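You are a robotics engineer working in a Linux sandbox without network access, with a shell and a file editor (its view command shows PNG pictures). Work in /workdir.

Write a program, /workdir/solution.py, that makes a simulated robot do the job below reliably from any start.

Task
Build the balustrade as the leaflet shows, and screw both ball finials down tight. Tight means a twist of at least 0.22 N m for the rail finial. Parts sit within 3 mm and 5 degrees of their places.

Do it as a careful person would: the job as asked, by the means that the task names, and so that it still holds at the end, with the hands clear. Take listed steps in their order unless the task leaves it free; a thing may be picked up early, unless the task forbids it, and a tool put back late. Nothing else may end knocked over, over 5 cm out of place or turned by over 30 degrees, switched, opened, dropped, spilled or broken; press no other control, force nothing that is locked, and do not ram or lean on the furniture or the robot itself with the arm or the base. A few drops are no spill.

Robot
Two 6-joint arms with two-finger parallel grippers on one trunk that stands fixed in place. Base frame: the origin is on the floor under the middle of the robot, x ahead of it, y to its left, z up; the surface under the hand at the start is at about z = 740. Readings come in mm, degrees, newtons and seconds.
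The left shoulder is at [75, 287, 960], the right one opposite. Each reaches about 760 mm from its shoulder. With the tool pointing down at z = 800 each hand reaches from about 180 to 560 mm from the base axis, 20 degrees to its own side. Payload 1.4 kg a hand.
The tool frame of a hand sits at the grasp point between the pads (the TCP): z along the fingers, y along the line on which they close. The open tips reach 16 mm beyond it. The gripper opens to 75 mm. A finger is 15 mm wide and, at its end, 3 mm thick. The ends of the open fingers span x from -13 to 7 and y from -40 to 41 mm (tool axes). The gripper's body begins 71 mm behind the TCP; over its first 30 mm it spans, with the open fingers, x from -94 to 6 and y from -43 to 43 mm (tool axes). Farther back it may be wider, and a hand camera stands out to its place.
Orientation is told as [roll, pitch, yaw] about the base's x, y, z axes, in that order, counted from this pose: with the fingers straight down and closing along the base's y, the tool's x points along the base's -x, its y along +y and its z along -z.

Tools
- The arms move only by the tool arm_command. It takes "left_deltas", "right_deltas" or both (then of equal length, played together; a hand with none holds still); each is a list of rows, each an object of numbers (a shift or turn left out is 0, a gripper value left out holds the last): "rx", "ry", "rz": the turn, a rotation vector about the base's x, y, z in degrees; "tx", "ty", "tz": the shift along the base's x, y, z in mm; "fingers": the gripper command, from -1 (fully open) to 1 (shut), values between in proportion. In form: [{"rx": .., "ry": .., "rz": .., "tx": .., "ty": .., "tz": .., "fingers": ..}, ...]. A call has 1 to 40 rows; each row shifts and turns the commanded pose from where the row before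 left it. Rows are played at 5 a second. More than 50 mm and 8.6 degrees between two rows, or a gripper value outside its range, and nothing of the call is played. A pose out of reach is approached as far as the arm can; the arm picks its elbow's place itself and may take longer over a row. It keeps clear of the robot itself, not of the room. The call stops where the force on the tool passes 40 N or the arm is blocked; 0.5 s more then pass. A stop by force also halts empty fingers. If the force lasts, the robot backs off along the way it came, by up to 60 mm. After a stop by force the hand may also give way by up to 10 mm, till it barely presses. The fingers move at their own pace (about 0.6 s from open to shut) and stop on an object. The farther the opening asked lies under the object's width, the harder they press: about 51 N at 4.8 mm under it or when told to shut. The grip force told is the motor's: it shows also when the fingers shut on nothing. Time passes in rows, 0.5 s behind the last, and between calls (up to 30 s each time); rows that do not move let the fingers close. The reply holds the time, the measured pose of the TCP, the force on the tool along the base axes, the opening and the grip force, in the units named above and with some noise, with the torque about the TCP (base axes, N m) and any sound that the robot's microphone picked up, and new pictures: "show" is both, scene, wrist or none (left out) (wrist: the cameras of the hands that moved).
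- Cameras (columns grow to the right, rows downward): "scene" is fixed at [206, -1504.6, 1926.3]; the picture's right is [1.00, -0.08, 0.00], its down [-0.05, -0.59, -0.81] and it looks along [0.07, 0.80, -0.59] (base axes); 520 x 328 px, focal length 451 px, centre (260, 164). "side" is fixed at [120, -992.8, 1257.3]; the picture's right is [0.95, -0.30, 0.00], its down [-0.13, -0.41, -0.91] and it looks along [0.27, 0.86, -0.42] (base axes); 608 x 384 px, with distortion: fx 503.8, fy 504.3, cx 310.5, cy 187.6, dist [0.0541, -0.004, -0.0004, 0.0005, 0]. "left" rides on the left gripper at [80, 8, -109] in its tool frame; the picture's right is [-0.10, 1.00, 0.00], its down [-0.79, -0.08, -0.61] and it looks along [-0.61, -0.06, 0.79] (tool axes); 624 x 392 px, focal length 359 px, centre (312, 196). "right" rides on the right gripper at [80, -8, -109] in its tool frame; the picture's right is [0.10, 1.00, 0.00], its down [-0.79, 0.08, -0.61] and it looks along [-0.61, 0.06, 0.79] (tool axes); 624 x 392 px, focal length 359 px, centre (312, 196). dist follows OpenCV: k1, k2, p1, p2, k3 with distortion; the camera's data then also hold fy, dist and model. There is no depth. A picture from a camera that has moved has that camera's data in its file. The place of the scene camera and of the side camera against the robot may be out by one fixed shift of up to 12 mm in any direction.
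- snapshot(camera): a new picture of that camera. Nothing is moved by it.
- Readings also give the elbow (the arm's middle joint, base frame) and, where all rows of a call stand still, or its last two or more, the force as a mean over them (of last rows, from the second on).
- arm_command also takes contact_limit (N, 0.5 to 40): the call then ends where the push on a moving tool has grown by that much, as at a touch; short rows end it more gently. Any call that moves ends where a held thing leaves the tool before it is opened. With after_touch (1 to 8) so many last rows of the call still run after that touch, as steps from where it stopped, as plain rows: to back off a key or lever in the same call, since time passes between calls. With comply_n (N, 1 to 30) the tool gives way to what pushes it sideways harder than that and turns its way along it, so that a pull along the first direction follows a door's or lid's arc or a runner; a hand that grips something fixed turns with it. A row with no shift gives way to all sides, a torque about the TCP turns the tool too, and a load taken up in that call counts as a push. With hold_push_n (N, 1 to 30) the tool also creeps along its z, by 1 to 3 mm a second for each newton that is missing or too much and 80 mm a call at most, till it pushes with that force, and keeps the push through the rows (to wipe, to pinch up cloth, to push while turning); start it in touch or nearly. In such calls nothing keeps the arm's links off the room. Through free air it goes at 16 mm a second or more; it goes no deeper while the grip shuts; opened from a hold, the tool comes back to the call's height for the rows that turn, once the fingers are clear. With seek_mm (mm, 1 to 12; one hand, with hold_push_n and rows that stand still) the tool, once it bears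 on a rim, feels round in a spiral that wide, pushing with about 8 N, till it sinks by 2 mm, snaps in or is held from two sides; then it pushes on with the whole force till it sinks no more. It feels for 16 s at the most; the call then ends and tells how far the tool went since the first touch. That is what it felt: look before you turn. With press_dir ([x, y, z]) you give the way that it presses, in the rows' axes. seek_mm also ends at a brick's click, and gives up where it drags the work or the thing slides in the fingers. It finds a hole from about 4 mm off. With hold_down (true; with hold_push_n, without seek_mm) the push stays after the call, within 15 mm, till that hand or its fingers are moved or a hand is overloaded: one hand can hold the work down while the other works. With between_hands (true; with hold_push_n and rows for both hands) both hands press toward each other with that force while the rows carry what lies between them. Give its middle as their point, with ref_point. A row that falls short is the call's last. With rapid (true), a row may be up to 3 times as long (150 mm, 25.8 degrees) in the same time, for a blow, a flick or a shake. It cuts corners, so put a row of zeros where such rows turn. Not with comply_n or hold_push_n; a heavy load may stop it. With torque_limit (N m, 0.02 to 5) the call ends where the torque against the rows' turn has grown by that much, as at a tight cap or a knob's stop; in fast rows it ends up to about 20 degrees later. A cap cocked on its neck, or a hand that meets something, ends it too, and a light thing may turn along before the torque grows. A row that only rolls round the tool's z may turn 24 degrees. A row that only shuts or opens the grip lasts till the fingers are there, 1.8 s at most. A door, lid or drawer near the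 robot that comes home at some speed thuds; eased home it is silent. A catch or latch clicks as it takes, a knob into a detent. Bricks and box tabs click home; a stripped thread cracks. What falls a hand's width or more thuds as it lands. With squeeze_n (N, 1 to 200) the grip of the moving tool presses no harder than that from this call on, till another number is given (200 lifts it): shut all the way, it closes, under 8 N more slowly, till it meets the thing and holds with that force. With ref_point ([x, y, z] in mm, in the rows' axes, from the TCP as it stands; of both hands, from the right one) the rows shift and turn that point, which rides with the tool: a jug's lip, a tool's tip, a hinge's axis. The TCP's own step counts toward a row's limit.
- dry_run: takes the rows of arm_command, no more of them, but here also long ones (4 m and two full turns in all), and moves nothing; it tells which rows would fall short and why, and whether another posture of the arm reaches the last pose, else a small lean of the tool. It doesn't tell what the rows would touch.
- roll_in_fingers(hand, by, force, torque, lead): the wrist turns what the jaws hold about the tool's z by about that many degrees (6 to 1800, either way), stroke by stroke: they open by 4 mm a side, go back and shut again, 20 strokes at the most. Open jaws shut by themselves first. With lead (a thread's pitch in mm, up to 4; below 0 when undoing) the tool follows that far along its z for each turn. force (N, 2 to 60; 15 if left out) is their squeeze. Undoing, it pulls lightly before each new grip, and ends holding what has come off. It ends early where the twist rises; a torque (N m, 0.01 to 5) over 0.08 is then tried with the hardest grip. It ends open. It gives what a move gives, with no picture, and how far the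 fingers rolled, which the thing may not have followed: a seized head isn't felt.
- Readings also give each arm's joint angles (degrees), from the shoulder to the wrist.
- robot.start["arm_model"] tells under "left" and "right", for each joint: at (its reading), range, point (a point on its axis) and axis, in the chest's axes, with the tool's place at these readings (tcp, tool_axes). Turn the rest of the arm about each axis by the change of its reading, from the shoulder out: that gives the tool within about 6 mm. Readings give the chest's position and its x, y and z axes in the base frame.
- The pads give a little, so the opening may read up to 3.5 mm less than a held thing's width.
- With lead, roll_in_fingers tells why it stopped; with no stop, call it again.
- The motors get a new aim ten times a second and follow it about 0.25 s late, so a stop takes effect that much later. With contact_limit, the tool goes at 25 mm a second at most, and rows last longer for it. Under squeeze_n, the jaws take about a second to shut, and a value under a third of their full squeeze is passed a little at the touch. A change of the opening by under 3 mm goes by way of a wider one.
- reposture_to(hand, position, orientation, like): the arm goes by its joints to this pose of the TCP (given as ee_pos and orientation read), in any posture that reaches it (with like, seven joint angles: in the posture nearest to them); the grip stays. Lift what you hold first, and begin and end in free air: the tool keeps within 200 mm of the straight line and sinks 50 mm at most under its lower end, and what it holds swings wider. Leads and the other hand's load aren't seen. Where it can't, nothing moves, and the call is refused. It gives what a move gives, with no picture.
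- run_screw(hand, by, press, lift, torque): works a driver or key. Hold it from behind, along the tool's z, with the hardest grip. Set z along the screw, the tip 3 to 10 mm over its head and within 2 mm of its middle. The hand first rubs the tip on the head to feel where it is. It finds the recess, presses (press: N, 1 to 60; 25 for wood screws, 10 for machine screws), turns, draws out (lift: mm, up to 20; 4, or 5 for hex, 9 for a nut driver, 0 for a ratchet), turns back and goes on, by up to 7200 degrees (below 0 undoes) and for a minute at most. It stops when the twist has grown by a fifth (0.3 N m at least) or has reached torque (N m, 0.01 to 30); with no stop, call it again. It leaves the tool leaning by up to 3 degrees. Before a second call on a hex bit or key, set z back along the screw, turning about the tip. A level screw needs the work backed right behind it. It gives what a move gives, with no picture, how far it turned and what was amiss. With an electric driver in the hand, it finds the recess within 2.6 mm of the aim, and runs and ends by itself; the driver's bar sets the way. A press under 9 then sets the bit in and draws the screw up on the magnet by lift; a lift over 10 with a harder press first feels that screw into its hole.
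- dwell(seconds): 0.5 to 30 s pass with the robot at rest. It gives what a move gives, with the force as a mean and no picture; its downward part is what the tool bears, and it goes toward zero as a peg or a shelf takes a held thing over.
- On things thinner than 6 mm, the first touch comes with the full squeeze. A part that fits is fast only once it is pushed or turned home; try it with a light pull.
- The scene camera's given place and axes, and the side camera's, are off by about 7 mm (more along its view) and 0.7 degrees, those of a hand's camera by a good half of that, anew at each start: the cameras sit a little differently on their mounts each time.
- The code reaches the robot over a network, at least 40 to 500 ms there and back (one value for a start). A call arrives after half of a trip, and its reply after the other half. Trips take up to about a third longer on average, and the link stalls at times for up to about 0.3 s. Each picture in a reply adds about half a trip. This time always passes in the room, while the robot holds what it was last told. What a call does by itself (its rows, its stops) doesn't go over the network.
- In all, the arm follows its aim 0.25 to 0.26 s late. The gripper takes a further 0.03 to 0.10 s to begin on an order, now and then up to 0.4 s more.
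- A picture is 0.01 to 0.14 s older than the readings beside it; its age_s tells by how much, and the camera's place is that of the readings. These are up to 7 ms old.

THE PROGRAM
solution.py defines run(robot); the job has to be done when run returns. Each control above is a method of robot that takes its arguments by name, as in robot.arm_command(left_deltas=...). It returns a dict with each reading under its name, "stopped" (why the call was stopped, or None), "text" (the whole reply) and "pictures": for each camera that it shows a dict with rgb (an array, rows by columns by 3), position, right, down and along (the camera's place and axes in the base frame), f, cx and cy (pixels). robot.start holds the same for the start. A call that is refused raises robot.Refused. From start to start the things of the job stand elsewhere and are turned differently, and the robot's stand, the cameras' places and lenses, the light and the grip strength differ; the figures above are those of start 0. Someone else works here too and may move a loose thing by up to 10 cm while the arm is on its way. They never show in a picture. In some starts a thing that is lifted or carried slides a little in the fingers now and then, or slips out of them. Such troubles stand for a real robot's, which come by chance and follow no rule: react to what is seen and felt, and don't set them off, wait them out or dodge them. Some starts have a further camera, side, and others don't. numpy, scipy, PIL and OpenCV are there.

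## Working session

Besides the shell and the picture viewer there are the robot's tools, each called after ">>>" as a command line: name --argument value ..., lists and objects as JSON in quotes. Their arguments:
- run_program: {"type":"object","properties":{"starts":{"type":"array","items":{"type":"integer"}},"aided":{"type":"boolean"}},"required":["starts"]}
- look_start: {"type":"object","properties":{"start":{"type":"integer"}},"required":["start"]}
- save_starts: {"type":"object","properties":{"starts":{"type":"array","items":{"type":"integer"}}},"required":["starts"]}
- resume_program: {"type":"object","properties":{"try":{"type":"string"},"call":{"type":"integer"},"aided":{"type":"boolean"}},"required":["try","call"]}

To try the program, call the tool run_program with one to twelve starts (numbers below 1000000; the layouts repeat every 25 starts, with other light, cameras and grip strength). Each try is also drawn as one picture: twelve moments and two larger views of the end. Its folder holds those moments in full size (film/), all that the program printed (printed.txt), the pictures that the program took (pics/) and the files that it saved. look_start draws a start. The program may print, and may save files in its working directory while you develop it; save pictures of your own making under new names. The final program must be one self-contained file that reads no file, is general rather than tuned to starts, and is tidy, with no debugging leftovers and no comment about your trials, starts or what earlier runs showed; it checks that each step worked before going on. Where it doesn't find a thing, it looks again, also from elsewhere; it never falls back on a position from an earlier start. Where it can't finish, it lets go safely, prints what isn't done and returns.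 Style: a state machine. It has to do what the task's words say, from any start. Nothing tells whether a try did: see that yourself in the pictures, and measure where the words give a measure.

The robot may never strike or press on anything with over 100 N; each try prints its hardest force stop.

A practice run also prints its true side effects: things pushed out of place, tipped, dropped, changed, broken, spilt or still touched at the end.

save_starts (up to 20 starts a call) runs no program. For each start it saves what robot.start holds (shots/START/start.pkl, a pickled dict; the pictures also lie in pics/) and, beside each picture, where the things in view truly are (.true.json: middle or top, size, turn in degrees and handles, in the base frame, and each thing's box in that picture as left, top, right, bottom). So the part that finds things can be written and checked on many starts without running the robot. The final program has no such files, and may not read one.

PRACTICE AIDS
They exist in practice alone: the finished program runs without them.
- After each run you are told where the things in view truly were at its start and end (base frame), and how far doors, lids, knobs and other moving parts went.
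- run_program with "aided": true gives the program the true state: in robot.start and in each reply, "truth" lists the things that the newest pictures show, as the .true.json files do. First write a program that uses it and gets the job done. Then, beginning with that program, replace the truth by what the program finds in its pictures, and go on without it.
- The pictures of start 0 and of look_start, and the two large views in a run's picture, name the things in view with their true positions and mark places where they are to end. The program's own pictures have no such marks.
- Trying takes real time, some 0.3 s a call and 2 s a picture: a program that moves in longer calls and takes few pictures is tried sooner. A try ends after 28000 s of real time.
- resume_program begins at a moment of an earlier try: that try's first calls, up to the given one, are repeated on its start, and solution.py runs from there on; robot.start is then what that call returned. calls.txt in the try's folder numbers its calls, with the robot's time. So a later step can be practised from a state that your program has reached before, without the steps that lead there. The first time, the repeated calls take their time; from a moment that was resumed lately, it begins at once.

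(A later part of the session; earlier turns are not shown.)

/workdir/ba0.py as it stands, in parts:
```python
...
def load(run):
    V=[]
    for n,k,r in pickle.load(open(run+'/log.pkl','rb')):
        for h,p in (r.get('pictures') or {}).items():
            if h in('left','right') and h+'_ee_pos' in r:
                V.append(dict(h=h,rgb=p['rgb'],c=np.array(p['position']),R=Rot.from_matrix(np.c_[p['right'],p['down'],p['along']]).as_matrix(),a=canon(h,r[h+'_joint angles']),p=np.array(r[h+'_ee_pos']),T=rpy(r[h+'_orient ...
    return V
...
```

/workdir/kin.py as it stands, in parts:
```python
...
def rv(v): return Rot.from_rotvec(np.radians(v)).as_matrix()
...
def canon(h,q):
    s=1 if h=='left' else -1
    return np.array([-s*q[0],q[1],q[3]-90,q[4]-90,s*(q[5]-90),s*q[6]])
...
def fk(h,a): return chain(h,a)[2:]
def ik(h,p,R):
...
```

View /workdir/v/m.png

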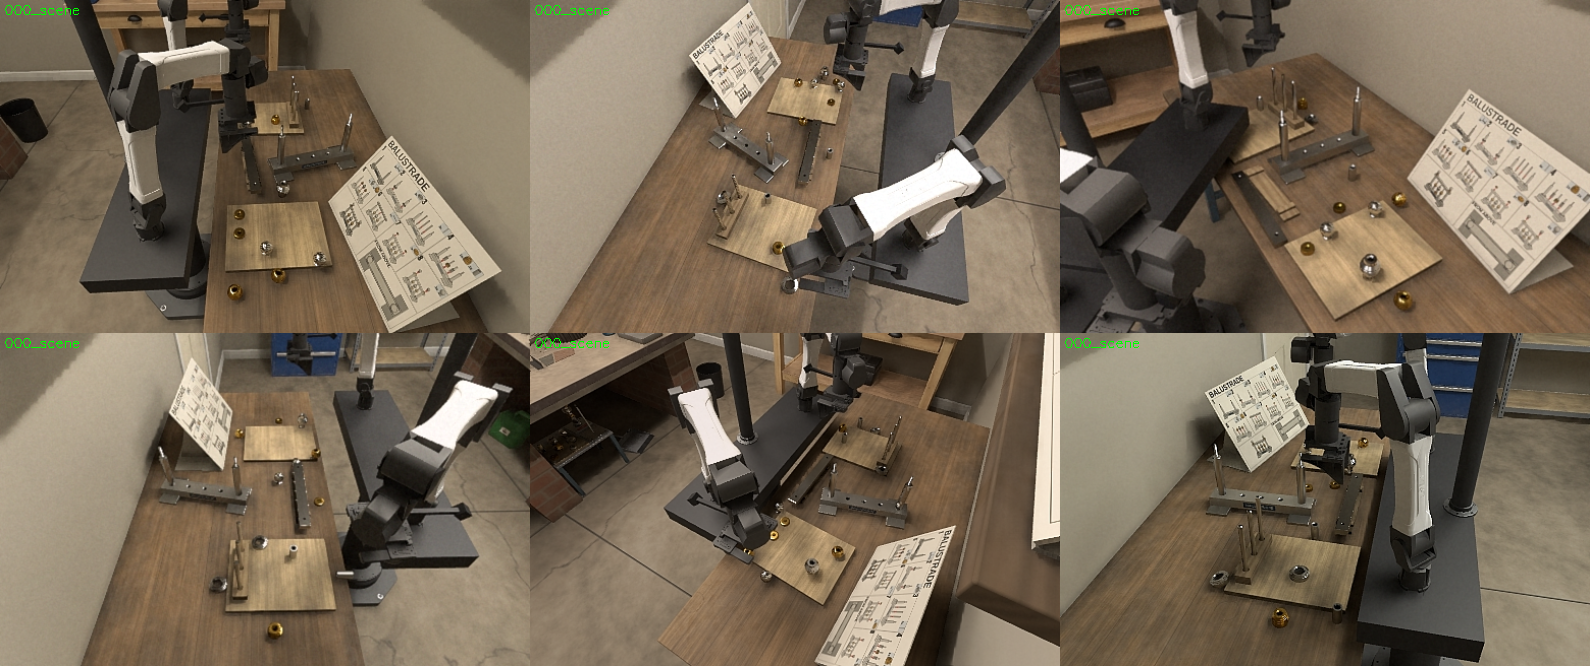

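```bash
mkdir -p /workdir/src; cd /workdir; cat > src/10_geometry.py <<'E'
import base64
import lzma
from dataclasses import dataclass, field

import cv2
import numpy as np
from scipy import ndimage
from scipy.optimize import least_squares
from scipy.spatial import cKDTree
from scipy.spatial.transform import Rotation

cv2.setNumThreads(1)


class Trouble(Exception):
    """A step did not work; the state machine decides what to do next."""


# ---------------------------------------------------------------- geometry

EX, EY, UP = np.eye(3)
FLAT = EX + EY
TABLE_Z, BOARD_Z = 740.0, 755.0
TOOL_DOWN = np.diag([-1.0, 1.0, -1.0])


def norm(v):
    return np.linalg.norm(v, axis=-1)


def unit(v):
    return v / np.maximum(norm(v), 1e-9)[..., None]


def angle_between(a, b):
    return np.degrees(np.arccos(np.clip(np.sum(unit(a) * unit(b), -1), -1, 1)))


def heading(v):
    return np.degrees(np.arctan2(v[..., 1], v[..., 0]))


def turn(vector):
    return Rotation.from_rotvec(np.radians(vector)).as_matrix()


def turn_vector(matrix):
    return np.degrees(Rotation.from_matrix(matrix).as_rotvec())


def about(axis, degrees):
    """Turns about coordinate axis 0, 1 or 2, for any array of angles."""
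    c, s = np.cos(np.radians(degrees)), np.sin(np.radians(degrees))
    i, j = (axis + 1) % 3, (axis + 2) % 3
    matrix = np.zeros(np.shape(degrees) + (3, 3))
    matrix[..., axis, axis] = 1
    matrix[..., i, i] = matrix[..., j, j] = c
    matrix[..., j, i], matrix[..., i, j] = s, -s
    return matrix


def apply(matrix, v):
    return (matrix @ np.asarray(v, float)[..., None])[..., 0]


def inverse(matrix):
    return np.swapaxes(matrix, -1, -2)


def upright_on(axis):
    """The smallest turn that takes the vertical to this axis."""
    across = np.cross(UP, axis)
    return turn(angle_between(UP, axis) * (unit(across) if norm(across) > 1e-6 else EX))


def tool_axes(azimuth, lean):
    """Fingers down, leaning so that they point ahead along the azimuth."""
    return about(2, azimuth) @ about(1, -np.asarray(lean, float)) @ TOOL_DOWN


@dataclass
class Solid:
    """A box whose upright edges are rounded; a cylinder where the radius fills it."""
    centre: np.ndarray
    half: tuple
    radius: float = 0.0
    axes: np.ndarray = field(default_factory=lambda: np.eye(3))

    def distance(self, points):
        d = np.abs((points - self.centre) @ self.axes) - self.half
        x, y, z = d[..., 0] + self.radius, d[..., 1] + self.radius, d[..., 2]
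        side = np.hypot(np.maximum(x, 0), np.maximum(y, 0)) + np.minimum(np.maximum(x, y), 0) - self.radius
        return np.hypot(np.maximum(side, 0), np.maximum(z, 0)) + np.minimum(np.maximum(side, z), 0)


def cylinder(centre, radius, height, axis=UP):
    return Solid(np.asarray(centre, float), (radius, radius, height / 2), radius, upright_on(axis))


def clearance(balls, solids, enough=60.0):
    """Least distance to the solids for each set of balls (x, y, z, radius); capped at `enough`."""
    least = np.full(len(balls), enough)
    low, high = (balls[..., :3] - balls[..., 3:]).min(1), (balls[..., :3] + balls[..., 3:]).max(1)
    for solid in solids:
        reach = np.abs(solid.axes) @ solid.half + enough
        near = ((solid.centre + reach > low) & (solid.centre - reach < high)).all(1)
        if near.any():
            some = balls[near]
            least[near] = np.minimum(least[near], (solid.distance(some[..., :3]) - some[..., 3]).min(1))
    return least


E
cat > src/20_kinematics.py <<'E'
# ---------------------------------------------------------------- the arms' build

SIDES = {"left": 1, "right": -1}
JOINT_AXES = (2, 1, 1, 1, 0, 2)
LINKS = np.array([[20, 0, 0], [0, 0, 264], [245, 0, 60], [0, 0, -74], [0, 0, 0], [-44, 0, -166.3]])
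JOINT_LOW = np.array([-148.0, -88, -88, -178, -88, -118])
JOINT_HIGH = np.array([148.0, 118, 85, -2, 88, 118])
FRICTION = np.array([0.35, 0.8, 0.95, 0.9, 1.05, 1.03])    # degrees by which a moving joint trails its command
SAG = np.array([0, 0, 0.3, -0.1, 0.08, 0])
LASH = np.array([-0.15, -0.05, -0.03, -0.06, -0.16, -0.2])
STIFFNESS = np.array([1.4, 1.4, 1.4, 0.175, 0.175, 0.175])  # N m per degree
CAMERA_AXES = Rotation.from_matrix([[-0.0974, -0.787, -0.6093], [0.9953, -0.0772, -0.0595],
                                    [-0.0002, -0.6121, 0.7908]]).as_matrix()
CAMERA_PLACE = np.array([80.0, 7.9, -109.9])
FULL_GAP = 75.0

# Balls (x, y, z, radius) that fill a hand, in tool axes; a finger's y counts from its inner face.
FINGER_BALLS = np.array(
    [[x, thick / 2, z, max(thick / 2, 2.5)]
     for z, back, thick, count in [(13.5, -2, 3, 2), (8, -7, 4, 3), (1, -13, 5, 3), (-7, -17, 6, 3), (-16, -22, 8, 3),
                                   (-28, -30, 13, 3), (-42, -46, 19, 3), (-58, -94, 24, 5)]
     for x in np.linspace(back + max(thick / 2, 2.5), 7.5 - max(thick / 2, 2.5), count)])
PALM_BALLS = np.array(
    [[x, y, -78, 12] for x in (-84, -64, -44, -24, -4) for y in (-33, -11, 11, 33)]
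    + [[-44, 0, z, 31] for z in (-105, -135, -165)] + [[-78, 0, -98, 20]]
    + [[x, x / 11, -123, 8] for x in (-5, 10, 25, 40, 55)] + [[87, 8, -121, 21]], float)
ROBOT_BODY = [Solid(np.array([-20.0, 0, 862]), (175, 425, 38)), cylinder([-120, 0, 1300], 45, 800),
              cylinder([60, 300, 950], 55, 130), cylinder([60, -300, 950], 55, 130)]


class Build:
    """One arm's kinematics, with the errors of its joint readings, its camera's mount and its stand."""

    # joint offsets, camera shift and turn, stand shift and turn, joint flex per N m
    USUAL = np.r_[np.zeros(18), 0, 0.04, 0.1, 0.5, 0.65, 0]
    SPREAD = np.r_[2, 1, 1, 4, 2, 2, 4, 3, 4, 0.6, 0.6, 0.6, 2, 2, 2, 0.5, 0.5, 0.3, 1e-3, 0.05, 0.1, 0.3, 0.3, 1e-3]

    def __init__(self, side, errors=USUAL):
        self.side, self.errors = side, errors
        mirror = np.diag([1.0, side, 1.0])
        self.camera_place = mirror @ CAMERA_PLACE + errors[6:9]
        self.camera_axes = mirror @ CAMERA_AXES @ np.diag([side, 1.0, 1.0]) @ turn(errors[9:12])
        self.root = np.array([60.0, 300.0 * side, 960.0]) + errors[12:15]
        self.root_axes = turn(errors[15:18])

    def chain(self, angles):
        """Places and axes of the six joints and of the tool, for true joint angles."""
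        place, axes = np.broadcast_to(self.root, angles.shape[:-1] + (3,)), self.root_axes
        places, frames = [place], []
        for j in range(6):
            axes = axes @ about(JOINT_AXES[j], angles[..., j])
            place = place + axes @ LINKS[j]
            places.append(place)
            frames.append(axes)
        return places, frames + [axes @ TOOL_DOWN]

    def misreading(self, joints, way=0.0):
        """True minus read joint angles: a fixed offset, bending under the arm's weight, and backlash."""
        places, frames = self.chain(joints)
        weights = [((places[1] + places[2]) / 2, 1.47), ((places[2] + places[3]) / 2, 0.98),
                   ((places[3] + places[4]) / 2, 0.47), (places[4] - 20 * frames[4][..., 2], 0.4),
                   (places[6] + frames[6] @ [-44, 0, -100], 0.7)]
        torque = np.zeros(joints.shape)
        for j in range(1, 5):
            lever = sum(mass * (place - places[j]) for place, mass in weights[j - 1:])
            axis = frames[j][..., JOINT_AXES[j]]
            torque[..., j] = 9.81e-3 * (lever[..., 0] * axis[..., 1] - lever[..., 1] * axis[..., 0])
        return self.errors[:6] + self.errors[18:] * torque + LASH * way

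    def tool(self, joints, way=0.0):
        places, frames = self.chain(joints + self.misreading(joints, way))
        return places[6], frames[6]

    def camera(self, joints, way=0.0):
        place, axes = self.tool(joints, way)
        return place + axes @ self.camera_place, axes @ self.camera_axes

    def solve(self, place, axes):
        """The joint readings that put the tool at a pose; NaN where it is out of reach."""
        wrist = (place - 44 * axes[..., 0] - 166.3 * axes[..., 2] - self.root) @ self.root_axes
        yaw = heading(wrist)
        m = about(2, -yaw) @ self.root_axes.T @ axes @ TOOL_DOWN
        pitch = np.arctan2(m[..., 0, 2], m[..., 2, 2])
        out = np.hypot(wrist[..., 0], wrist[..., 1]) - 20 + 74 * np.sin(pitch)
        up = wrist[..., 2] + 74 * np.cos(pitch)
        span, upper, fore = np.hypot(out, up), 264.0, np.hypot(245, 60)
        with np.errstate(invalid="ignore"):
            shoulder = np.arctan2(out, up) - np.arccos((upper ** 2 + span ** 2 - fore ** 2) / (2 * upper * span))
            elbow = np.arccos((span ** 2 - upper ** 2 - fore ** 2) / (2 * upper * fore)) - np.arctan2(245, 60)
        angles = np.degrees(np.stack([np.radians(yaw), shoulder, elbow, pitch - shoulder - elbow,
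                                      np.arcsin(np.clip(-m[..., 1, 2], -1, 1)),
                                      np.arctan2(m[..., 1, 0], m[..., 1, 1])], -1))
        return angles - self.misreading(angles)

    def jacobian(self, joints):
        """Tool motion (m and rad) per radian of each joint."""
        places, frames = self.chain(joints)
        axes = np.array([frames[j][:, JOINT_AXES[j]] for j in range(6)])
        return np.vstack([np.cross(axes, places[6] - np.array(places[:6])).T / 1000, axes.T])

    def balls(self, joints, gap, load=()):
        """Balls that fill the hand, its load and the arm, for each row of joints; the fingers come first."""
        places, frames = self.chain(joints + self.misreading(joints))
        finger = FINGER_BALLS + [0, gap / 2, 0, 0]
        hand = np.vstack([finger, finger * [1, -1, 1, 1], PALM_BALLS * [1, self.side, 1, 1], np.reshape(load, (-1, 4))])
        arm = [(places[4] + 55 * frames[3][..., 0], 38), (places[4] + 30 * frames[3][..., 2], 36), (places[3], 40)]
        arm += [(places[3] + share * (places[2] - places[3]), 38) for share in (0.2, 0.4, 0.6, 0.8, 1.0)]
        centres = np.concatenate([places[6][:, None] + hand[:, :3] @ inverse(frames[6]),
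                                  np.stack([centre for centre, _ in arm], 1)], 1)
        radii = np.r_[hand[:, 3], [radius for _, radius in arm]]
        return np.concatenate([centres, np.broadcast_to(radii[:, None], centres.shape[:2] + (1,))], -1)


def joint_room(joints):
    """Degrees to the nearest end of a joint's range; negative out of reach."""
    return np.nan_to_num(np.minimum(joints - JOINT_LOW, JOINT_HIGH - joints).min(-1), nan=-99.0)


IDEAL = {name: Build(side, np.zeros(24)) for name, side in SIDES.items()}


def read_joints(reply, name):
    """Joint readings in this program's convention, sharpened by the finer reading of the tool's place."""
    q, side = reply[name + "_joint angles"], SIDES[name]
    joints = np.array([-side * q[0], q[1], q[3] - 90, q[4] - 90, side * (q[5] - 90), side * q[6]])
    jacobian = IDEAL[name].jacobian(joints)[:3] * np.radians(1000)
    miss = reply[name + "_ee_pos"] - IDEAL[name].tool(joints)[0]
    return joints + jacobian.T @ np.linalg.solve(jacobian @ jacobian.T + 9 * np.eye(3), miss)


E
cat > t12.py <<'E'
exec(open('src/10_geometry.py').read()+open('src/20_kinematics.py').read())
import pickle,time
np.set_printoptions(precision=3,suppress=True,linewidth=170)
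for h in SIDES:
    print(IDEAL[h].camera_axes.T)
for run in('007_start0','007_start2','005_start2','004_start0','004_start2'):
    L=pickle.load(open(f'runs/{run}/log.pkl','rb'));E=[];n=0;m=[]
    for i,(_,k,r) in enumerate(L):
        if 'clock' not in r: continue
        q={h:read_joints(r,h) for h in SIDES};B={h:IDEAL[h].balls(q[h][None],r[h+'_finger_gap']) for h in SIDES}
        d=(norm(B['left'][0,:,None,:3]-B['right'][0,:,:3])-B['left'][0,:,None,3]-B['right'][0,:,3]).min()
        c=[clearance(B[h],ROBOT_BODY,200)[0] for h in SIDES]
        for h in SIDES: E.append(r[h+'_ee_pos']-IDEAL[h].tool(q[h])[0])
        if 'would meet' in r['text'] or r['stopped']:
            n+=1
            if n<6: print(run,i,'arms',d.round(),'body',np.round(c),[l[-90:] for l in r['text'].split('\n') if 'meet' in l])
        else: m.append([d,*c])
    print(run,np.std(E,0),np.min(m,0))
b=Build(1);Q=np.random.uniform(-30,30,(2000,6))+[0,0,0,-40,0,0];t=time.time();B=b.balls(Q,75);print(time.time()-t,B.shape);t=time.time();clearance(B,ROBOT_BODY*5);print(time.time()-t)
print(abs(b.solve(*b.tool(Q))-Q).max(0))
E
python3 t12.py
```

```text
[[-0.097  0.995 -0.   ]
 [-0.787 -0.077 -0.612]
 [-0.609 -0.059  0.791]]
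[[ 0.097  0.995  0.   ]
 [-0.787  0.077 -0.612]
 [-0.609  0.059  0.791]]
007_start0 14 arms -14.0 body [162 163] ['m can: row 33 (row 33: the arm would meet the other arm; short by 15.0 mm and 2.0 degrees)']
007_start0 [0.04  0.041 0.039] [120.155 132.    109.   ]
007_start2 97 arms 496.0 body [ -6 169] []
007_start2 99 arms 496.0 body [ -6 169] [" can: row 1 (row 1: the arm would meet the robot's body; short by 16.0 mm and 6.0 degrees)"]
007_start2 101 arms 496.0 body [ -6 169] [" can: row 1 (row 1: the arm would meet the robot's body; short by 23.0 mm and 6.0 degrees)"]
007_start2 [0.047 0.04  0.03 ] [247.454 -24.    148.   ]
005_start2 27 arms -7.0 body [161 153] ['m can: row 29 (row 29: the arm would meet the other arm; short by 10.0 mm and 2.0 degrees)']
005_start2 [0.04  0.041 0.036] [-8.538 -1.    56.   ]
004_start0 [0.048 0.048 0.039] [120.155  50.     64.   ]
004_start2 [0.044 0.04  0.035] [147.605  51.     64.   ]
0.005841732025146484 (2000, 88, 4)
0.04429459571838379
[0.    0.003 0.007 0.016 0.004 0.   ]
```

```bash
cd /workdir; cat > src/30_arm.py <<'E'
# ---------------------------------------------------------------- moving an arm

RANDOM = np.random.default_rng(0)
OPEN, SHUT = -1.0, 1.0


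@dataclass(eq=False)
class View:
    """A hand camera's picture, with the joint readings it was taken at."""
    arm: "Arm"
    rgb: np.ndarray
    focal: float
    joints: np.ndarray
    way: np.ndarray
    gap: float

    def camera(self):
        return self.arm.build.camera(self.joints, self.way)

    def lens(self):
        rows, columns = self.rgb.shape[:2]
        return np.array([[self.focal, 0, (columns - 1) / 2], [0, self.focal, (rows - 1) / 2], [0, 0, 1]])

    def rays(self, pixels):
        """Directions in the camera's axes."""
        return unit(np.c_[pixels, np.ones(len(pixels))] @ np.linalg.inv(self.lens()).T)

    def pixels(self, points):
        place, axes = self.camera()
        seen = (points - place) @ axes @ self.lens().T
        return seen[..., :2] / np.maximum(seen[..., 2:], 1e-3)


class Arm:
    """Plans in joint space, and leads the soft joints by as much as their friction holds them back."""

    def __init__(self, robot, name):
        self.robot, self.name, self.build = robot, name, Build(SIDES[name])
        self.other = None
        self.load = np.zeros((0, 4))
        self.way, self.trim = np.zeros(6), np.zeros(6)
        self.note(robot.start)
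        self.command, self.goal = self.joints.copy(), self.joints.copy()

    def note(self, reply):
        self.joints, self.gap = read_joints(reply, self.name), reply[self.name + "_finger_gap"]
        return reply

    def leaning(self):
        """The side of its backlash on which each joint rests."""
        return np.clip((self.command - self.joints) / 0.5, -1, 1)

    def pose(self):
        return self.build.tool(self.joints, self.leaning())

    def aimed_pose(self):
        return self.build.tool(self.goal)

    def picture(self):
        shot = self.note(self.robot.snapshot(camera=self.name))["pictures"][self.name]
        return View(self, shot["rgb"], shot["f"], self.joints, self.leaning(), self.gap)

    def anchor(self):
        """Commands the pose the arm is in, after a call that left the commanded pose unknown."""
        place, axes = IDEAL[self.name].tool(self.joints)
        self.command, self.goal, self.trim = self.joints.copy(), self.joints.copy(), np.zeros(6)
        try:
            self.note(self.robot.reposture_to(
                hand=self.name, position=place.tolist(),
                orientation=Rotation.from_matrix(axes @ TOOL_DOWN).as_euler("xyz", degrees=True).tolist()))
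        except self.robot.Refused:
            pass

    def play(self, commands, fingers=None, rest=0, **options):
        """Sends joint commands as rows of tool motion."""
        path = np.vstack([self.command, commands])
        places, axes = IDEAL[self.name].tool(path)
        counts = 1 + np.maximum(norm(np.diff(places, axis=0)) / 46, norm(turn_vector(axes[1:] @ inverse(axes[:-1]))) / 8)
        path = np.vstack([path[0]] + [np.linspace(a, b, int(n) + 1)[1:] for a, b, n in zip(path, path[1:], counts)])
        path = np.vstack([path] + [path[-1]] * rest)
        places, axes = IDEAL[self.name].tool(path)
        steps = np.c_[np.diff(places, axis=0), turn_vector(axes[1:] @ inverse(axes[:-1]))]
        rows = [dict(zip(("tx", "ty", "tz", "rx", "ry", "rz"), step)) for step in steps.tolist()]
        if fingers is not None:
            rows[0]["fingers"] = float(fingers)
        for first in range(0, len(rows), 40):
            reply = self.note(self.robot.arm_command(**{self.name + "_deltas": rows[first:first + 40]}, **options))
            self.command = path[min(first + 40, len(rows))]
            if reply["stopped"] or "out of reach" in reply["text"]:
                self.anchor()
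                raise Trouble(f"the {self.name} arm was held up: {reply['stopped'] or 'out of reach'}")
        return reply

    def follow(self, goals, push=None, **options):
        """Takes the joints through these readings; `push` is a force (N) for the tool to press with."""
        if joint_room(goals).min() < 1.5:
            raise Trouble(f"the {self.name} arm cannot go that way")
        extra = 0 if push is None else self.build.jacobian(self.goal)[:3].T @ push / STIFFNESS
        commands = []
        for goal in goals:
            self.way = np.where(np.abs(goal - self.goal) > 0.03, np.sign(goal - self.goal), self.way)
            self.goal = goal
            commands.append(goal + FRICTION * self.way - SAG + self.trim + extra)
        return self.play(np.clip(commands, JOINT_LOW, JOINT_HIGH), **options)

    def slide(self, place, axes=None, step=12.0, **options):
        """A straight move of the tool, `step` mm a row."""
        start, start_axes = self.aimed_pose()
        twist = np.zeros(3) if axes is None else turn_vector(axes @ start_axes.T)
        shares = np.linspace(0, 1, 2 + int(max(norm(place - start) / step, norm(twist) / 4)))[1:, None]
        return self.follow(self.build.solve(start + shares * (place - start), turn(shares * twist) @ start_axes), **options)

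    def settle(self, place, axes, back, tolerance=0.8, tries=5):
        """Comes in from `back` again and again, with the command trimmed each time, until the tool rests on the spot."""
        goal = self.build.solve(place, axes)
        run_up = goal - self.build.solve(place + back, axes)
        way = np.where(run_up < 0, -1.0, 1.0)
        swing = way * np.maximum(0.8 - np.abs(run_up), 0)
        path = (goal - np.outer([1, 1, 1, 0.75, 0.5, 0.25, 0.1, 0], run_up)
                - np.outer([0, 1, 1, 0.5, 0, 0, 0, 0], swing))
        along = unit(back)
        for attempt in range(tries):
            self.follow(path, rest=1)
            miss = self.pose()[0] - place
            if norm(miss - miss @ along * along) < tolerance and abs(miss @ along) < 2 * tolerance:
                break
            if attempt + 1 < tries:
                self.trim = np.clip(self.trim + (0.9 if attempt == 0 else 0.6) * self.shortfall(), -4, 4)
        return miss

    def shortfall(self):
        return self.goal - self.joints - LASH * self.leaning()

    def grip(self, fingers, **options):
        self.play([self.command], fingers=fingers, **options)
        return self.gap

    def open_to(self, gap):
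        return self.grip(np.clip(1 - 2 * gap / FULL_GAP, OPEN, SHUT))

    def room(self, joints, solids, gap=None, load=None):
        """Clearance of the arm from the solids, the robot's body and the other arm, for each row of joints."""
        balls = self.build.balls(joints, self.gap if gap is None else gap, self.load if load is None else load)
        least = clearance(balls, solids + ROBOT_BODY)
        theirs = self.other.build.balls(self.other.joints[None], self.other.gap, self.other.load)[0]
        near = np.flatnonzero((norm(balls[:, -8:, None, :3] - theirs[-8:, :3]).min((1, 2)) < 520))
        for size in np.unique(np.ceil(theirs[:, 3] / 14)) if len(near) else ():
            group = theirs[np.ceil(theirs[:, 3] / 14) == size]
            apart = cKDTree(group[:, :3]).query(balls[near, :, :3], distance_upper_bound=150)[0]
            least[near] = np.minimum(least[near], (apart - balls[near, :, 3]).min(1) - group[:, 3].max() - 5)
        return least

    def travel(self, goal, solids, margin=25.0, **options):
        """Moves through free air to a goal in joint space, along the shortest clear curve of many tried."""
        start, count = self.goal, 900
        s = np.linspace(0, 1, 41)[:, None]
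        weights = np.c_[(1 - s) ** 3, 3 * s * (1 - s) ** 2, 3 * s * s * (1 - s), s ** 3]
        bend = (RANDOM.normal(size=(count, 1, 6)) + 0.7 * RANDOM.normal(size=(count, 2, 6))) * [14, 18, 18, 22, 18, 24]
        bend = (bend + [0, -14, -16, 10, 0, 0]) * np.linspace(0, 1.8, count)[:, None, None]
        shares = RANDOM.uniform([-0.1, 0.5], [0.5, 1.1], (count, 2))[..., None]
        shares[0, :, 0] = 1 / 3, 2 / 3
        inner = np.clip(start + shares * (goal - start) + bend, JOINT_LOW + 2, JOINT_HIGH - 2)
        curves = weights @ np.concatenate([np.tile(start, (count, 1, 1)), inner, np.tile(goal, (count, 1, 1))], 1)
        ends = self.room(np.array([start, goal]), solids) - 1
        for batch in np.split(curves, [1, 10] + list(range(40, count, 60))):
            places = self.build.chain(batch)[0][6]
            gone = np.c_[np.zeros(len(batch)), np.cumsum(norm(np.diff(places, axis=1)), axis=1)]
            needed = np.minimum(margin, np.minimum(ends[0] + 0.25 * gone, ends[1] + 0.25 * (gone[:, -1:] - gone)))
            clear = (self.room(batch.reshape(-1, 6), solids).reshape(gone.shape) >= needed).all(1)
            if clear.any():
                return self.run_along(batch[np.argmin(np.where(clear, gone[:, -1], np.inf))], **options)
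        raise Trouble(f"the {self.name} arm finds no clear way")

    def run_along(self, curve, speed=1.0, **options):
        places, axes = self.build.tool(curve)
        rows = np.max([norm(np.diff(places, axis=0)) / 36, norm(turn_vector(axes[1:] @ inverse(axes[:-1]))) / 6.5,
                       np.abs(np.diff(curve, axis=0)).max(1) / 7], axis=0) / speed
        rows = np.r_[0, np.cumsum(rows + 1e-6)]
        t = np.linspace(0, 1, int(1.2 * rows[-1]) + 3)[1:]
        eased = (0.6 * t + 0.4 * t * t * (3 - 2 * t)) * rows[-1]
        self.trim = np.zeros(6)
        return self.follow(np.column_stack([np.interp(eased, rows, joint) for joint in curve.T]), **options)

    def viewpoints(self, target, distances, spots, solids, margin=25.0):
        """Clear poses from which the camera has the target at one of these spots (tangents off its axis)."""
        radial = heading(target - self.build.root)
        azimuth, lean, distance, spot = (grid.ravel() for grid in np.meshgrid(
            radial + np.arange(-100, 101, 12.5), np.arange(-20, 71, 10), distances, np.arange(len(spots))))
        axes = tool_axes(azimuth, lean)
        sight = apply(axes @ self.build.camera_axes, unit(np.c_[spots, np.ones(len(spots))])[spot])
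        eye = target - sight * distance[:, None]
        joints = self.build.solve(eye - axes @ self.build.camera_place, axes)
        keep = np.flatnonzero(joint_room(joints) > 5)
        keep = keep[self.room(joints[keep], solids) > margin]
        return joints[keep], eye[keep]


E
cat > dev.py <<'E'
import pickle,os,time
np.set_printoptions(precision=1,suppress=True,linewidth=150)
class Rec:
    def __init__(s,robot): s.r=robot;s.start=robot.start;s.Refused=robot.Refused;s.log=[('start',{},{k:v for k,v in robot.start.items() if k!='pictures'})];s.last=robot.start;s.arms=[]
    def __getattr__(s,n):
        def f(**k):
            r=getattr(s.r,n)(**k)
            q=dict(r);q['pictures']={h:{a:b for a,b in p.items() if a!='rgb'} for h,p in (r.get('pictures') or {}).items()}
            kk={a:(len(b) if 'deltas' in a else b) for a,b in k.items()};kk['cmd']={a.name:a.command.copy() for a in s.arms}
            s.log.append((n,kk,q))
            if 'clock' in r: s.last=r
            return r
        return f
    def save(s): pickle.dump(s.log,open('log.pkl','wb'))
E
cat > e4.py <<'E'
def survey_joints(side):
    return np.array([[-38,-12,-8,-5,10,15],[-15,8,-25,-8,-12,-30],[10,-15,5,-20,25,50],[30,10,-20,-6,-10,0],[50,-10,0,-12,-30,-40],[25,-5,-15,-15,-35,-70],[-5,15,-28,-10,15,40],[-30,10,-18,-25,-5,-5],[-55,5,-10,-15,30,60]])*[side,1,1,1,side,side]
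def truth_solids(T):
    S=[Solid(np.array([400,0,700.]),(900,1200,62))]
    for t in T:
        c=np.array(t['centre']);s=np.array(t['size']);A=about(2,t['yaw'])
        if 'base' in t['name']:
            S+=[Solid(c*FLAT+760*UP,(158,65,20),0,A)]+[cylinder(c+A@[x,0,0],12,209) for x in(-126,126)]
        elif 'top rail' in t['name']: S.append(Solid(c,s/2,0,A))
        elif 'plain' in t['name']: S+=[cylinder(c,8,164),cylinder(c*FLAT+775*UP,45,40)]
        else: S.append(cylinder(c,30,s.max()))
    # leaflet: beyond the right-hand board
    rods=np.array(T[4]['centre']);A=about(2,-45 if rods[1]>500 else 0)
    S.append(Solid(rods*FLAT+A@[340,-690,870],(170,260,150),0,A))
    return S
def run(robot):
    robot=Rec(robot)
    try: main(robot)
    finally: robot.save()
def main(robot):
    k=int(os.getcwd().split('start')[-1]);rng=np.random.default_rng(k)
    L,R=robot.arms=[Arm(robot,h) for h in SIDES];L.other,R.other=R,L
    park=lambda A:np.array([70*A.build.side,-10,-10,-20,0,0.])
    for A in(L,R): A.anchor()
    for A in(L,R):
        A.follow(np.linspace(A.goal,A.goal+[0,-6,-8,8,0,0],4));A.travel(park(A),[],fingers=SHUT)
    for A in(L,R):
        S=truth_solids(robot.last['truth'])
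        for q in survey_joints(A.build.side): A.travel(q*1.,S,35,rest=1);A.picture()
        n=0
        for it in range(200):
            T=robot.last['truth'];S=truth_solids(T)
            w=np.array([3.5]+[1]*15)*[(4 if t['tilt']>5 else 1)*(2 if t['name'] in('top rail','rail finial') else 1) for t in T]
            t=T[rng.choice(16,p=w/w.sum())];p=np.array(t['centre'])
            if 'base' in t['name']: p=p*FLAT+about(2,t['yaw'])@[[126,0,940],[-126,0,940],[0,0,780],[63,0,780],[-63,0,780]][rng.integers(5)]
            if 'plain' in t['name']: p=p+70*UP
            if 'top rail' in t['name']: p=p+about(2,t['yaw'])@[rng.choice([-126,0,126]),0,0]
            if norm((p-A.build.root)[:2])>760: continue
            spot=[rng.uniform(-.55,.55),rng.uniform(-.4,-.15)]
            J,eye=A.viewpoints(p,[rng.uniform(130,260) if rng.random()<.7 else rng.uniform(260,400)],[spot],S,38)
            if not len(J): continue
            cost=np.abs(J-A.goal).max(1)/50+rng.gumbel(size=len(J))*-1+eye[:,2]/100*(rng.random()<.5)
            try: A.travel(J[cost.argmin()],S,38,speed=1.15,rest=1,fingers=rng.choice([-1,-1,-1,1,1,rng.uniform(-1,1)]))
            except Trouble as e: print(e);continue
            A.picture();n+=1
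            if n==36: break
        A.travel(park(A),S,35)
E
cat src/10_geometry.py src/20_kinematics.py src/30_arm.py dev.py e4.py > solution.py
cat > fake.py <<'E'
import pickle,sys,numpy as np,importlib.util,json,os,time
from kin import *
class Fake:
    class Refused(Exception): pass
    def __init__(s,n):
        s.start=pickle.load(open(f'/workdir/shots/{n}/start.pkl','rb'));s.start['truth']=json.load(open(f'/workdir/shots/{n}/pics/000_scene.true.json'))['things'];s.st=dict(s.start);s.t=0
        s.pose={h:fk(h,canon(h,s.start[h+'_joint angles'])) for h in('left','right')}
    def arm_command(s,show='none',**k):
        for h in s.pose:
            for r in k.get(h+'_deltas',[]):
                d=np.array([r.get(x,0) for x in('tx','ty','tz')]);w=[r.get(x,0) for x in('rx','ry','rz')]
                assert np.linalg.norm(d)<=50 and np.linalg.norm(w)<=8.6,(d,w)
                p,R=s.pose[h];s.pose[h]=p+d,rv(w)@R;s.t+=.2
            a=ik(h,*s.pose[h]);g=1 if h=='left' else -1
            s.st[h+'_joint angles']=[-g*a[0],a[1],0,a[2]+90,a[3]+90,g*a[4]+90,g*a[5]];s.st[h+'_ee_pos']=s.pose[h][0].tolist()
        s.t+=.8;s.st['clock']=s.t
        return dict(s.st)
    def __getattr__(s,n): return lambda **k:dict(s.st)
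sp=importlib.util.spec_from_file_location('sol','/workdir/solution.py');m=importlib.util.module_from_spec(sp);sys.modules['sol']=m;sp.loader.exec_module(m)
for n in sys.argv[1:]:
    os.makedirs(f'/tmp/start{n}',exist_ok=True);os.chdir(f'/tmp/start{n}');f=Fake(int(n));t=time.time();m.run(f);print(n,'time',f.t,'cpu',time.time()-t)
E
python3 fake.py 0 14 8; python3 - <<'E'
exec(open('/workdir/solution.py').read())
b=IDEAL['left']
for q in survey_joints(1):
    p,A=b.tool(q*1.);c,C=b.camera(q*1.);d=C@[0,-.25,1];print(p,c,c+d*(740-c[2])/d[2],angle_between(-UP,d).round())
E
```

```text
[ 258.1  167.6 1123.2] [ 146.5  214.3 1185.7] [646.8  21.5 740. ] 50.0
[ 385.9  199.2 1115.7] [ 306.6  291.5 1176.7] [ 669.9 -106.9  740. ] 51.0
[ 326.4  387.3 1095.5] [ 256.9  276.2 1132.5] [658.8 889.1 740. ] 62.0
[ 351.5  435.  1080.9] [ 246.   405.1 1161.6] [608.8 486.4 740. ] 41.0
[ 272.5  462.  1093.7] [ 142.8  470.4 1134.3] [829.7 416.5 740. ] 60.0
[ 383.8  383.1 1162.9] [ 291.8  480.1 1188.6] [1137.5 -242.9  740. ] 68.0
[ 437.   282.8 1092.7] [ 333.1  219.3 1153.7] [769.6 481.9 740. ] 51.0
[ 395.9   93.7 1088.3] [ 299.7  177.4 1136.1] [ 763.7 -219.2  740. ] 57.0
[ 297.4   48.4 1073.8] [ 168.5   38.  1116.5] [799.1  88.6 740. ] 59.0Traceback (most recent call last):
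  File "/workdir/fake.py", line 21, in <module>
    os.makedirs(f'/tmp/start{n}',exist_ok=True);os.chdir(f'/tmp/start{n}');f=Fake(int(n));t=time.time();m.run(f);print(n,'time',f.t,'cpu',time.time()-t)
                                                                                                        ~~~~~^^^
  File "/workdir/solution.py", line 471, in run
    try: main(robot)
         ~~~~^^^^^^^
  File "/workdir/solution.py", line 479, in main
    A.follow(np.linspace(A.goal,A.goal+[0,-6,-8,8,0,0],4));A.travel(park(A),[],fingers=SHUT)
    ~~~~~~~~^^^^^^^^^^^^^^^^^^^^^^^^^^^^^^^^^^^^^^^^^^^^^^
  File "/workdir/solution.py", line 339, in follow
    raise Trouble(f"the {self.name} arm cannot go that way")
sol.Trouble: the left arm cannot go that way
```

```bash
cd /workdir; cat > t13.py <<'E'
exec(open('src/10_geometry.py').read()+open('src/20_kinematics.py').read())
import json
np.set_printoptions(precision=1,suppress=True,linewidth=170)
rng=np.random.default_rng(0);b=Build(1)
Q=np.round(rng.uniform([-65,-25,-45,-50,-45,-110],[80,45,30,-6,45,110],(40000,6))/5)*5;Q[:,3]=np.minimum(Q[:,3],-6)
B=b.balls(Q,0);c,C=b.camera(Q)
ok=((B[...,2]-B[...,3]).min(1)>995)&((B[...,0]+B[...,3]).max(1)<560)&((B[...,1]-B[...,3]).min(1)>-60)&(clearance(B,ROBOT_BODY)>40)&(C[:,2,2]<-.55)&(c[:,2]<1190)
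Q,c,C=Q[ok][:2500],c[ok][:2500],C[ok][:2500];print(ok.sum())
G=np.array([[x,y,750] for x in range(60,780,40) for y in range(-140,760,40)],float)
P=np.vstack([[q['centre'] for q in json.load(open(f'shots/{n}/pics/000_scene.true.json'))['things']] for n in range(25)]);P[:,1]=abs(P[:,1])
W=np.exp(-norm(G[:,None,:2]-P[:,:2])**2/2/60**2).sum(1)**.4*np.where(G[:,1]<0,.4,1)*((G[:,0]>160)|(G[:,1]>450));W/=W.sum()
def pix(c,C):
    d=(G-c[:,None])@C;return d[...,:2]/np.maximum(d[...,2:],1)*359.4,norm(d)
u,r=pix(c,C);vis=(abs(u[...,0])<290)&(abs(u[...,1])<175)&~((u[...,1]>-55)&(abs(u[...,0])<30+(u[...,1]+55)*.55))
q=vis*np.clip((700-r)/300,0,1)
# information on the errors: table-plane displacement of each seen cell
free=[0,1,2,3,4,5,6,7,8,9,10,11,14,15,16,20,21,22]
def hit(e):
    cc,CC=Build(1,e).camera(Q);d=((G-c[:,None])@C)@inverse(CC);return (cc[:,None]+d*((750-cc[:,2:])/d[...,2])[...,None])[...,:2].astype('f')
J=np.stack([(hit(Build.USUAL+np.eye(24)[k]*Build.SPREAD[k]*.01)-G[:,:2])*100 for k in free],-1).astype('f')
def tcp(e):
    bb=Build(1,e);T=np.array([[20,30,0,-55,0,0],[-30,10,10,-45,20,40],[10,20,20,-50,-20,-60],[0,15,15,-30,0,0.]]);p,A=bb.tool(T);cc,CC=bb.camera(T)
    return np.c_[apply(inverse(CC),p-cc),p[:,2],turn_vector(A@inverse(b.tool(T)[1]))[:,:2]*2].ravel()
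D=np.stack([(tcp(Build.USUAL+np.eye(24)[k]*Build.SPREAD[k]*.01)-tcp(Build.USUAL))*100 for k in free],-1)
def score(S):
    w=q[S];n=w.sum(0);j=J[S];m=(j*w[...,None,None]).sum(0)/(n[:,None,None]+1e-9);e=((j-m)*np.sqrt(w*W/W.max())[...,None,None]).reshape(-1,len(free))
    H=e.T@e*.15+np.eye(len(free));err=np.sqrt(np.trace(D@np.linalg.solve(H,D.T))/len(D))
    return (W*(1-np.exp(-n/1.3))).sum()-.12*err,err
S=list(rng.choice(len(Q),9))
for it in range(4):
    for i in range(len(S)):
        cand=np.r_[S[i],rng.choice(len(Q),900)];S[i]=cand[np.argmax([score(S[:i]+[k]+S[i+1:])[0] for k in cand])]
    print(score(S))
import itertools
best=min(itertools.permutations(S),key=lambda p:sum(abs(Q[a]-Q[b_]).max() for a,b_ in zip(p,p[1:]))+abs(Q[p[0]]-[-35,8,-5,-8,0,35]).max()+abs(Q[p[-1]]-[70,-10,-10,-20,0,0]).max())
print(Q[list(best)].astype(int).tolist());print(c[list(best)])
print((q[S]>.2).sum(0).reshape(18,-1))
E
time python3 t13.py
```

```text
2572
(np.float64(0.7208485195002129), np.float64(0.7987936369856442))
(np.float64(0.7294162268289616), np.float64(0.8121808781639086))
(np.float64(0.7321918934463906), np.float64(0.7742003354854445))
(np.float64(0.7382637540399537), np.float64(0.7906606480626156))
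[[-10, 10, 5, -20, -30, 85], [25, 0, 20, -25, -40, 105], [0, 0, 5, -15, 5, 10], [-65, 0, 20, -15, 40, -95], [-30, -5, 25, -35, 45, -100], [-10, 25, -25, -15, 0, -105], [20, 20, -15, -10, 20, -105], [20, 30, -20, -10, 40, -80], [40, -10, 15, -10, 5, 0]]
[[ 337.   114.5 1147.8]
 [ 385.5  308.7 1155.9]
 [ 229.7  291.2 1109.9]
 [ 299.2   95.9 1153.2]
 [ 368.4  266.8 1171.5]
 [ 522.5  338.  1137.7]
 [ 398.4  561.4 1158.4]
 [ 382.7  556.8 1162.3]
 [ 136.5  380.8 1117.3]]
[[0 0 0 0 0 0 0 1 1 2 2 3 2 2 2 2 2 2 2 1 0 1 1]
 [0 0 0 0 0 1 1 2 3 2 2 3 4 3 2 3 3 3 2 1 2 1 1]
 [0 0 0 0 1 2 3 3 4 3 2 4 4 4 4 4 3 3 3 2 2 1 1]
 [0 0 1 2 2 3 3 3 3 4 3 6 5 5 5 4 4 4 3 2 2 2 1]
 [0 1 1 2 2 3 3 3 3 3 3 6 5 5 5 5 5 5 5 3 2 2 1]
 [0 1 1 2 3 4 3 3 3 3 4 3 4 6 5 5 5 5 5 4 2 2 2]
 [0 1 1 1 3 3 4 3 3 3 4 3 6 5 5 5 5 5 4 4 3 2 2]
 [0 1 1 1 3 3 4 4 3 4 3 3 4 3 3 3 4 3 3 2 2 2 2]
 [0 0 1 2 2 3 3 4 4 4 4 4 4 4 4 4 5 4 4 3 1 1 2]
 [0 0 1 2 2 3 3 4 4 4 3 4 4 4 4 4 5 3 3 2 2 1 1]
 [0 0 2 2 3 4 5 4 4 4 4 5 3 4 5 5 5 4 2 3 2 2 1]
 [0 0 1 3 4 4 3 4 4 4 4 4 4 5 5 5 5 3 4 3 2 2 2]
 [1 1 3 3 4 4 4 4 4 4 4 4 4 4 5 5 5 4 4 3 2 2 1]
 [1 2 2 4 4 4 4 4 5 5 4 4 4 4 4 5 4 5 3 3 2 1 1]
 [1 2 2 3 4 4 4 4 4 6 4 4 4 4 4 4 5 4 3 3 1 1 1]
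 [2 2 2 2 3 4 4 4 4 4 4 3 3 4 2 1 3 3 3 2 1 1 1]
 [0 2 2 2 2 3 4 4 3 4 4 4 3 2 1 1 2 1 1 1 1 1 0]
 [0 1 1 2 2 2 2 3 3 3 3 4 0 0 0 0 0 1 1 1 0 0 0]]
real	0m22.685s
user	0m22.207s
sys	0m0.652s
```

```bash
cd /workdir; python3 - <<'E'
s=open('e4.py').read()
import re
s=re.sub(r"return np.array\(\[\[-38.*?\]\]\)\*","return np.array([[-10, 10, 5, -20, -30, 85], [25, 0, 20, -25, -40, 105], [0, 0, 5, -15, 5, 10], [-65, 0, 20, -15, 40, -95], [-30, -5, 25, -35, 45, -100], [-10, 25, -25, -15, 0, -105], [20, 20, -15, -10, 20, -105], [20, 30, -20, -10, 40, -80], [40, -10, 15, -10, 5, 0]])*",s)
s=s.replace("A.follow(np.linspace(A.goal,A.goal+[0,-6,-8,8,0,0],4));A.travel(park(A),[],fingers=SHUT)","A.travel(park(A),truth_solids(robot.last['truth']),fingers=SHUT)")
s=s.replace("for q in survey_joints(A.build.side): A.travel(q*1.,S,35,rest=1);A.picture()","""for q in survey_joints(A.build.side):
            try: A.travel(q*1.,S,35,rest=1);A.picture()
            except Trouble as e: print(e)""")
open('e4.py','w').write(s)
s=open('src/30_arm.py').read()
s=s.replace("""        if joint_room(goals).min() < 1.5:""","""        if joint_room(goals).min() < -2:""")
open('src/30_arm.py','w').write(s)
E
cat src/10_geometry.py src/20_kinematics.py src/30_arm.py dev.py e4.py > solution.py; python3 fake.py 0 14 8 19 21
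```

```text
0 time 424.5999999999878 cpu 19.946889638900757
14 time 349.3999999999917 cpu 6.677083730697632
8 time 350.9999999999917 cpu 4.723970413208008
19 time 351.9999999999917 cpu 7.748182058334351
21 time 386.79999999998984 cpu 3.2278153896331787
```

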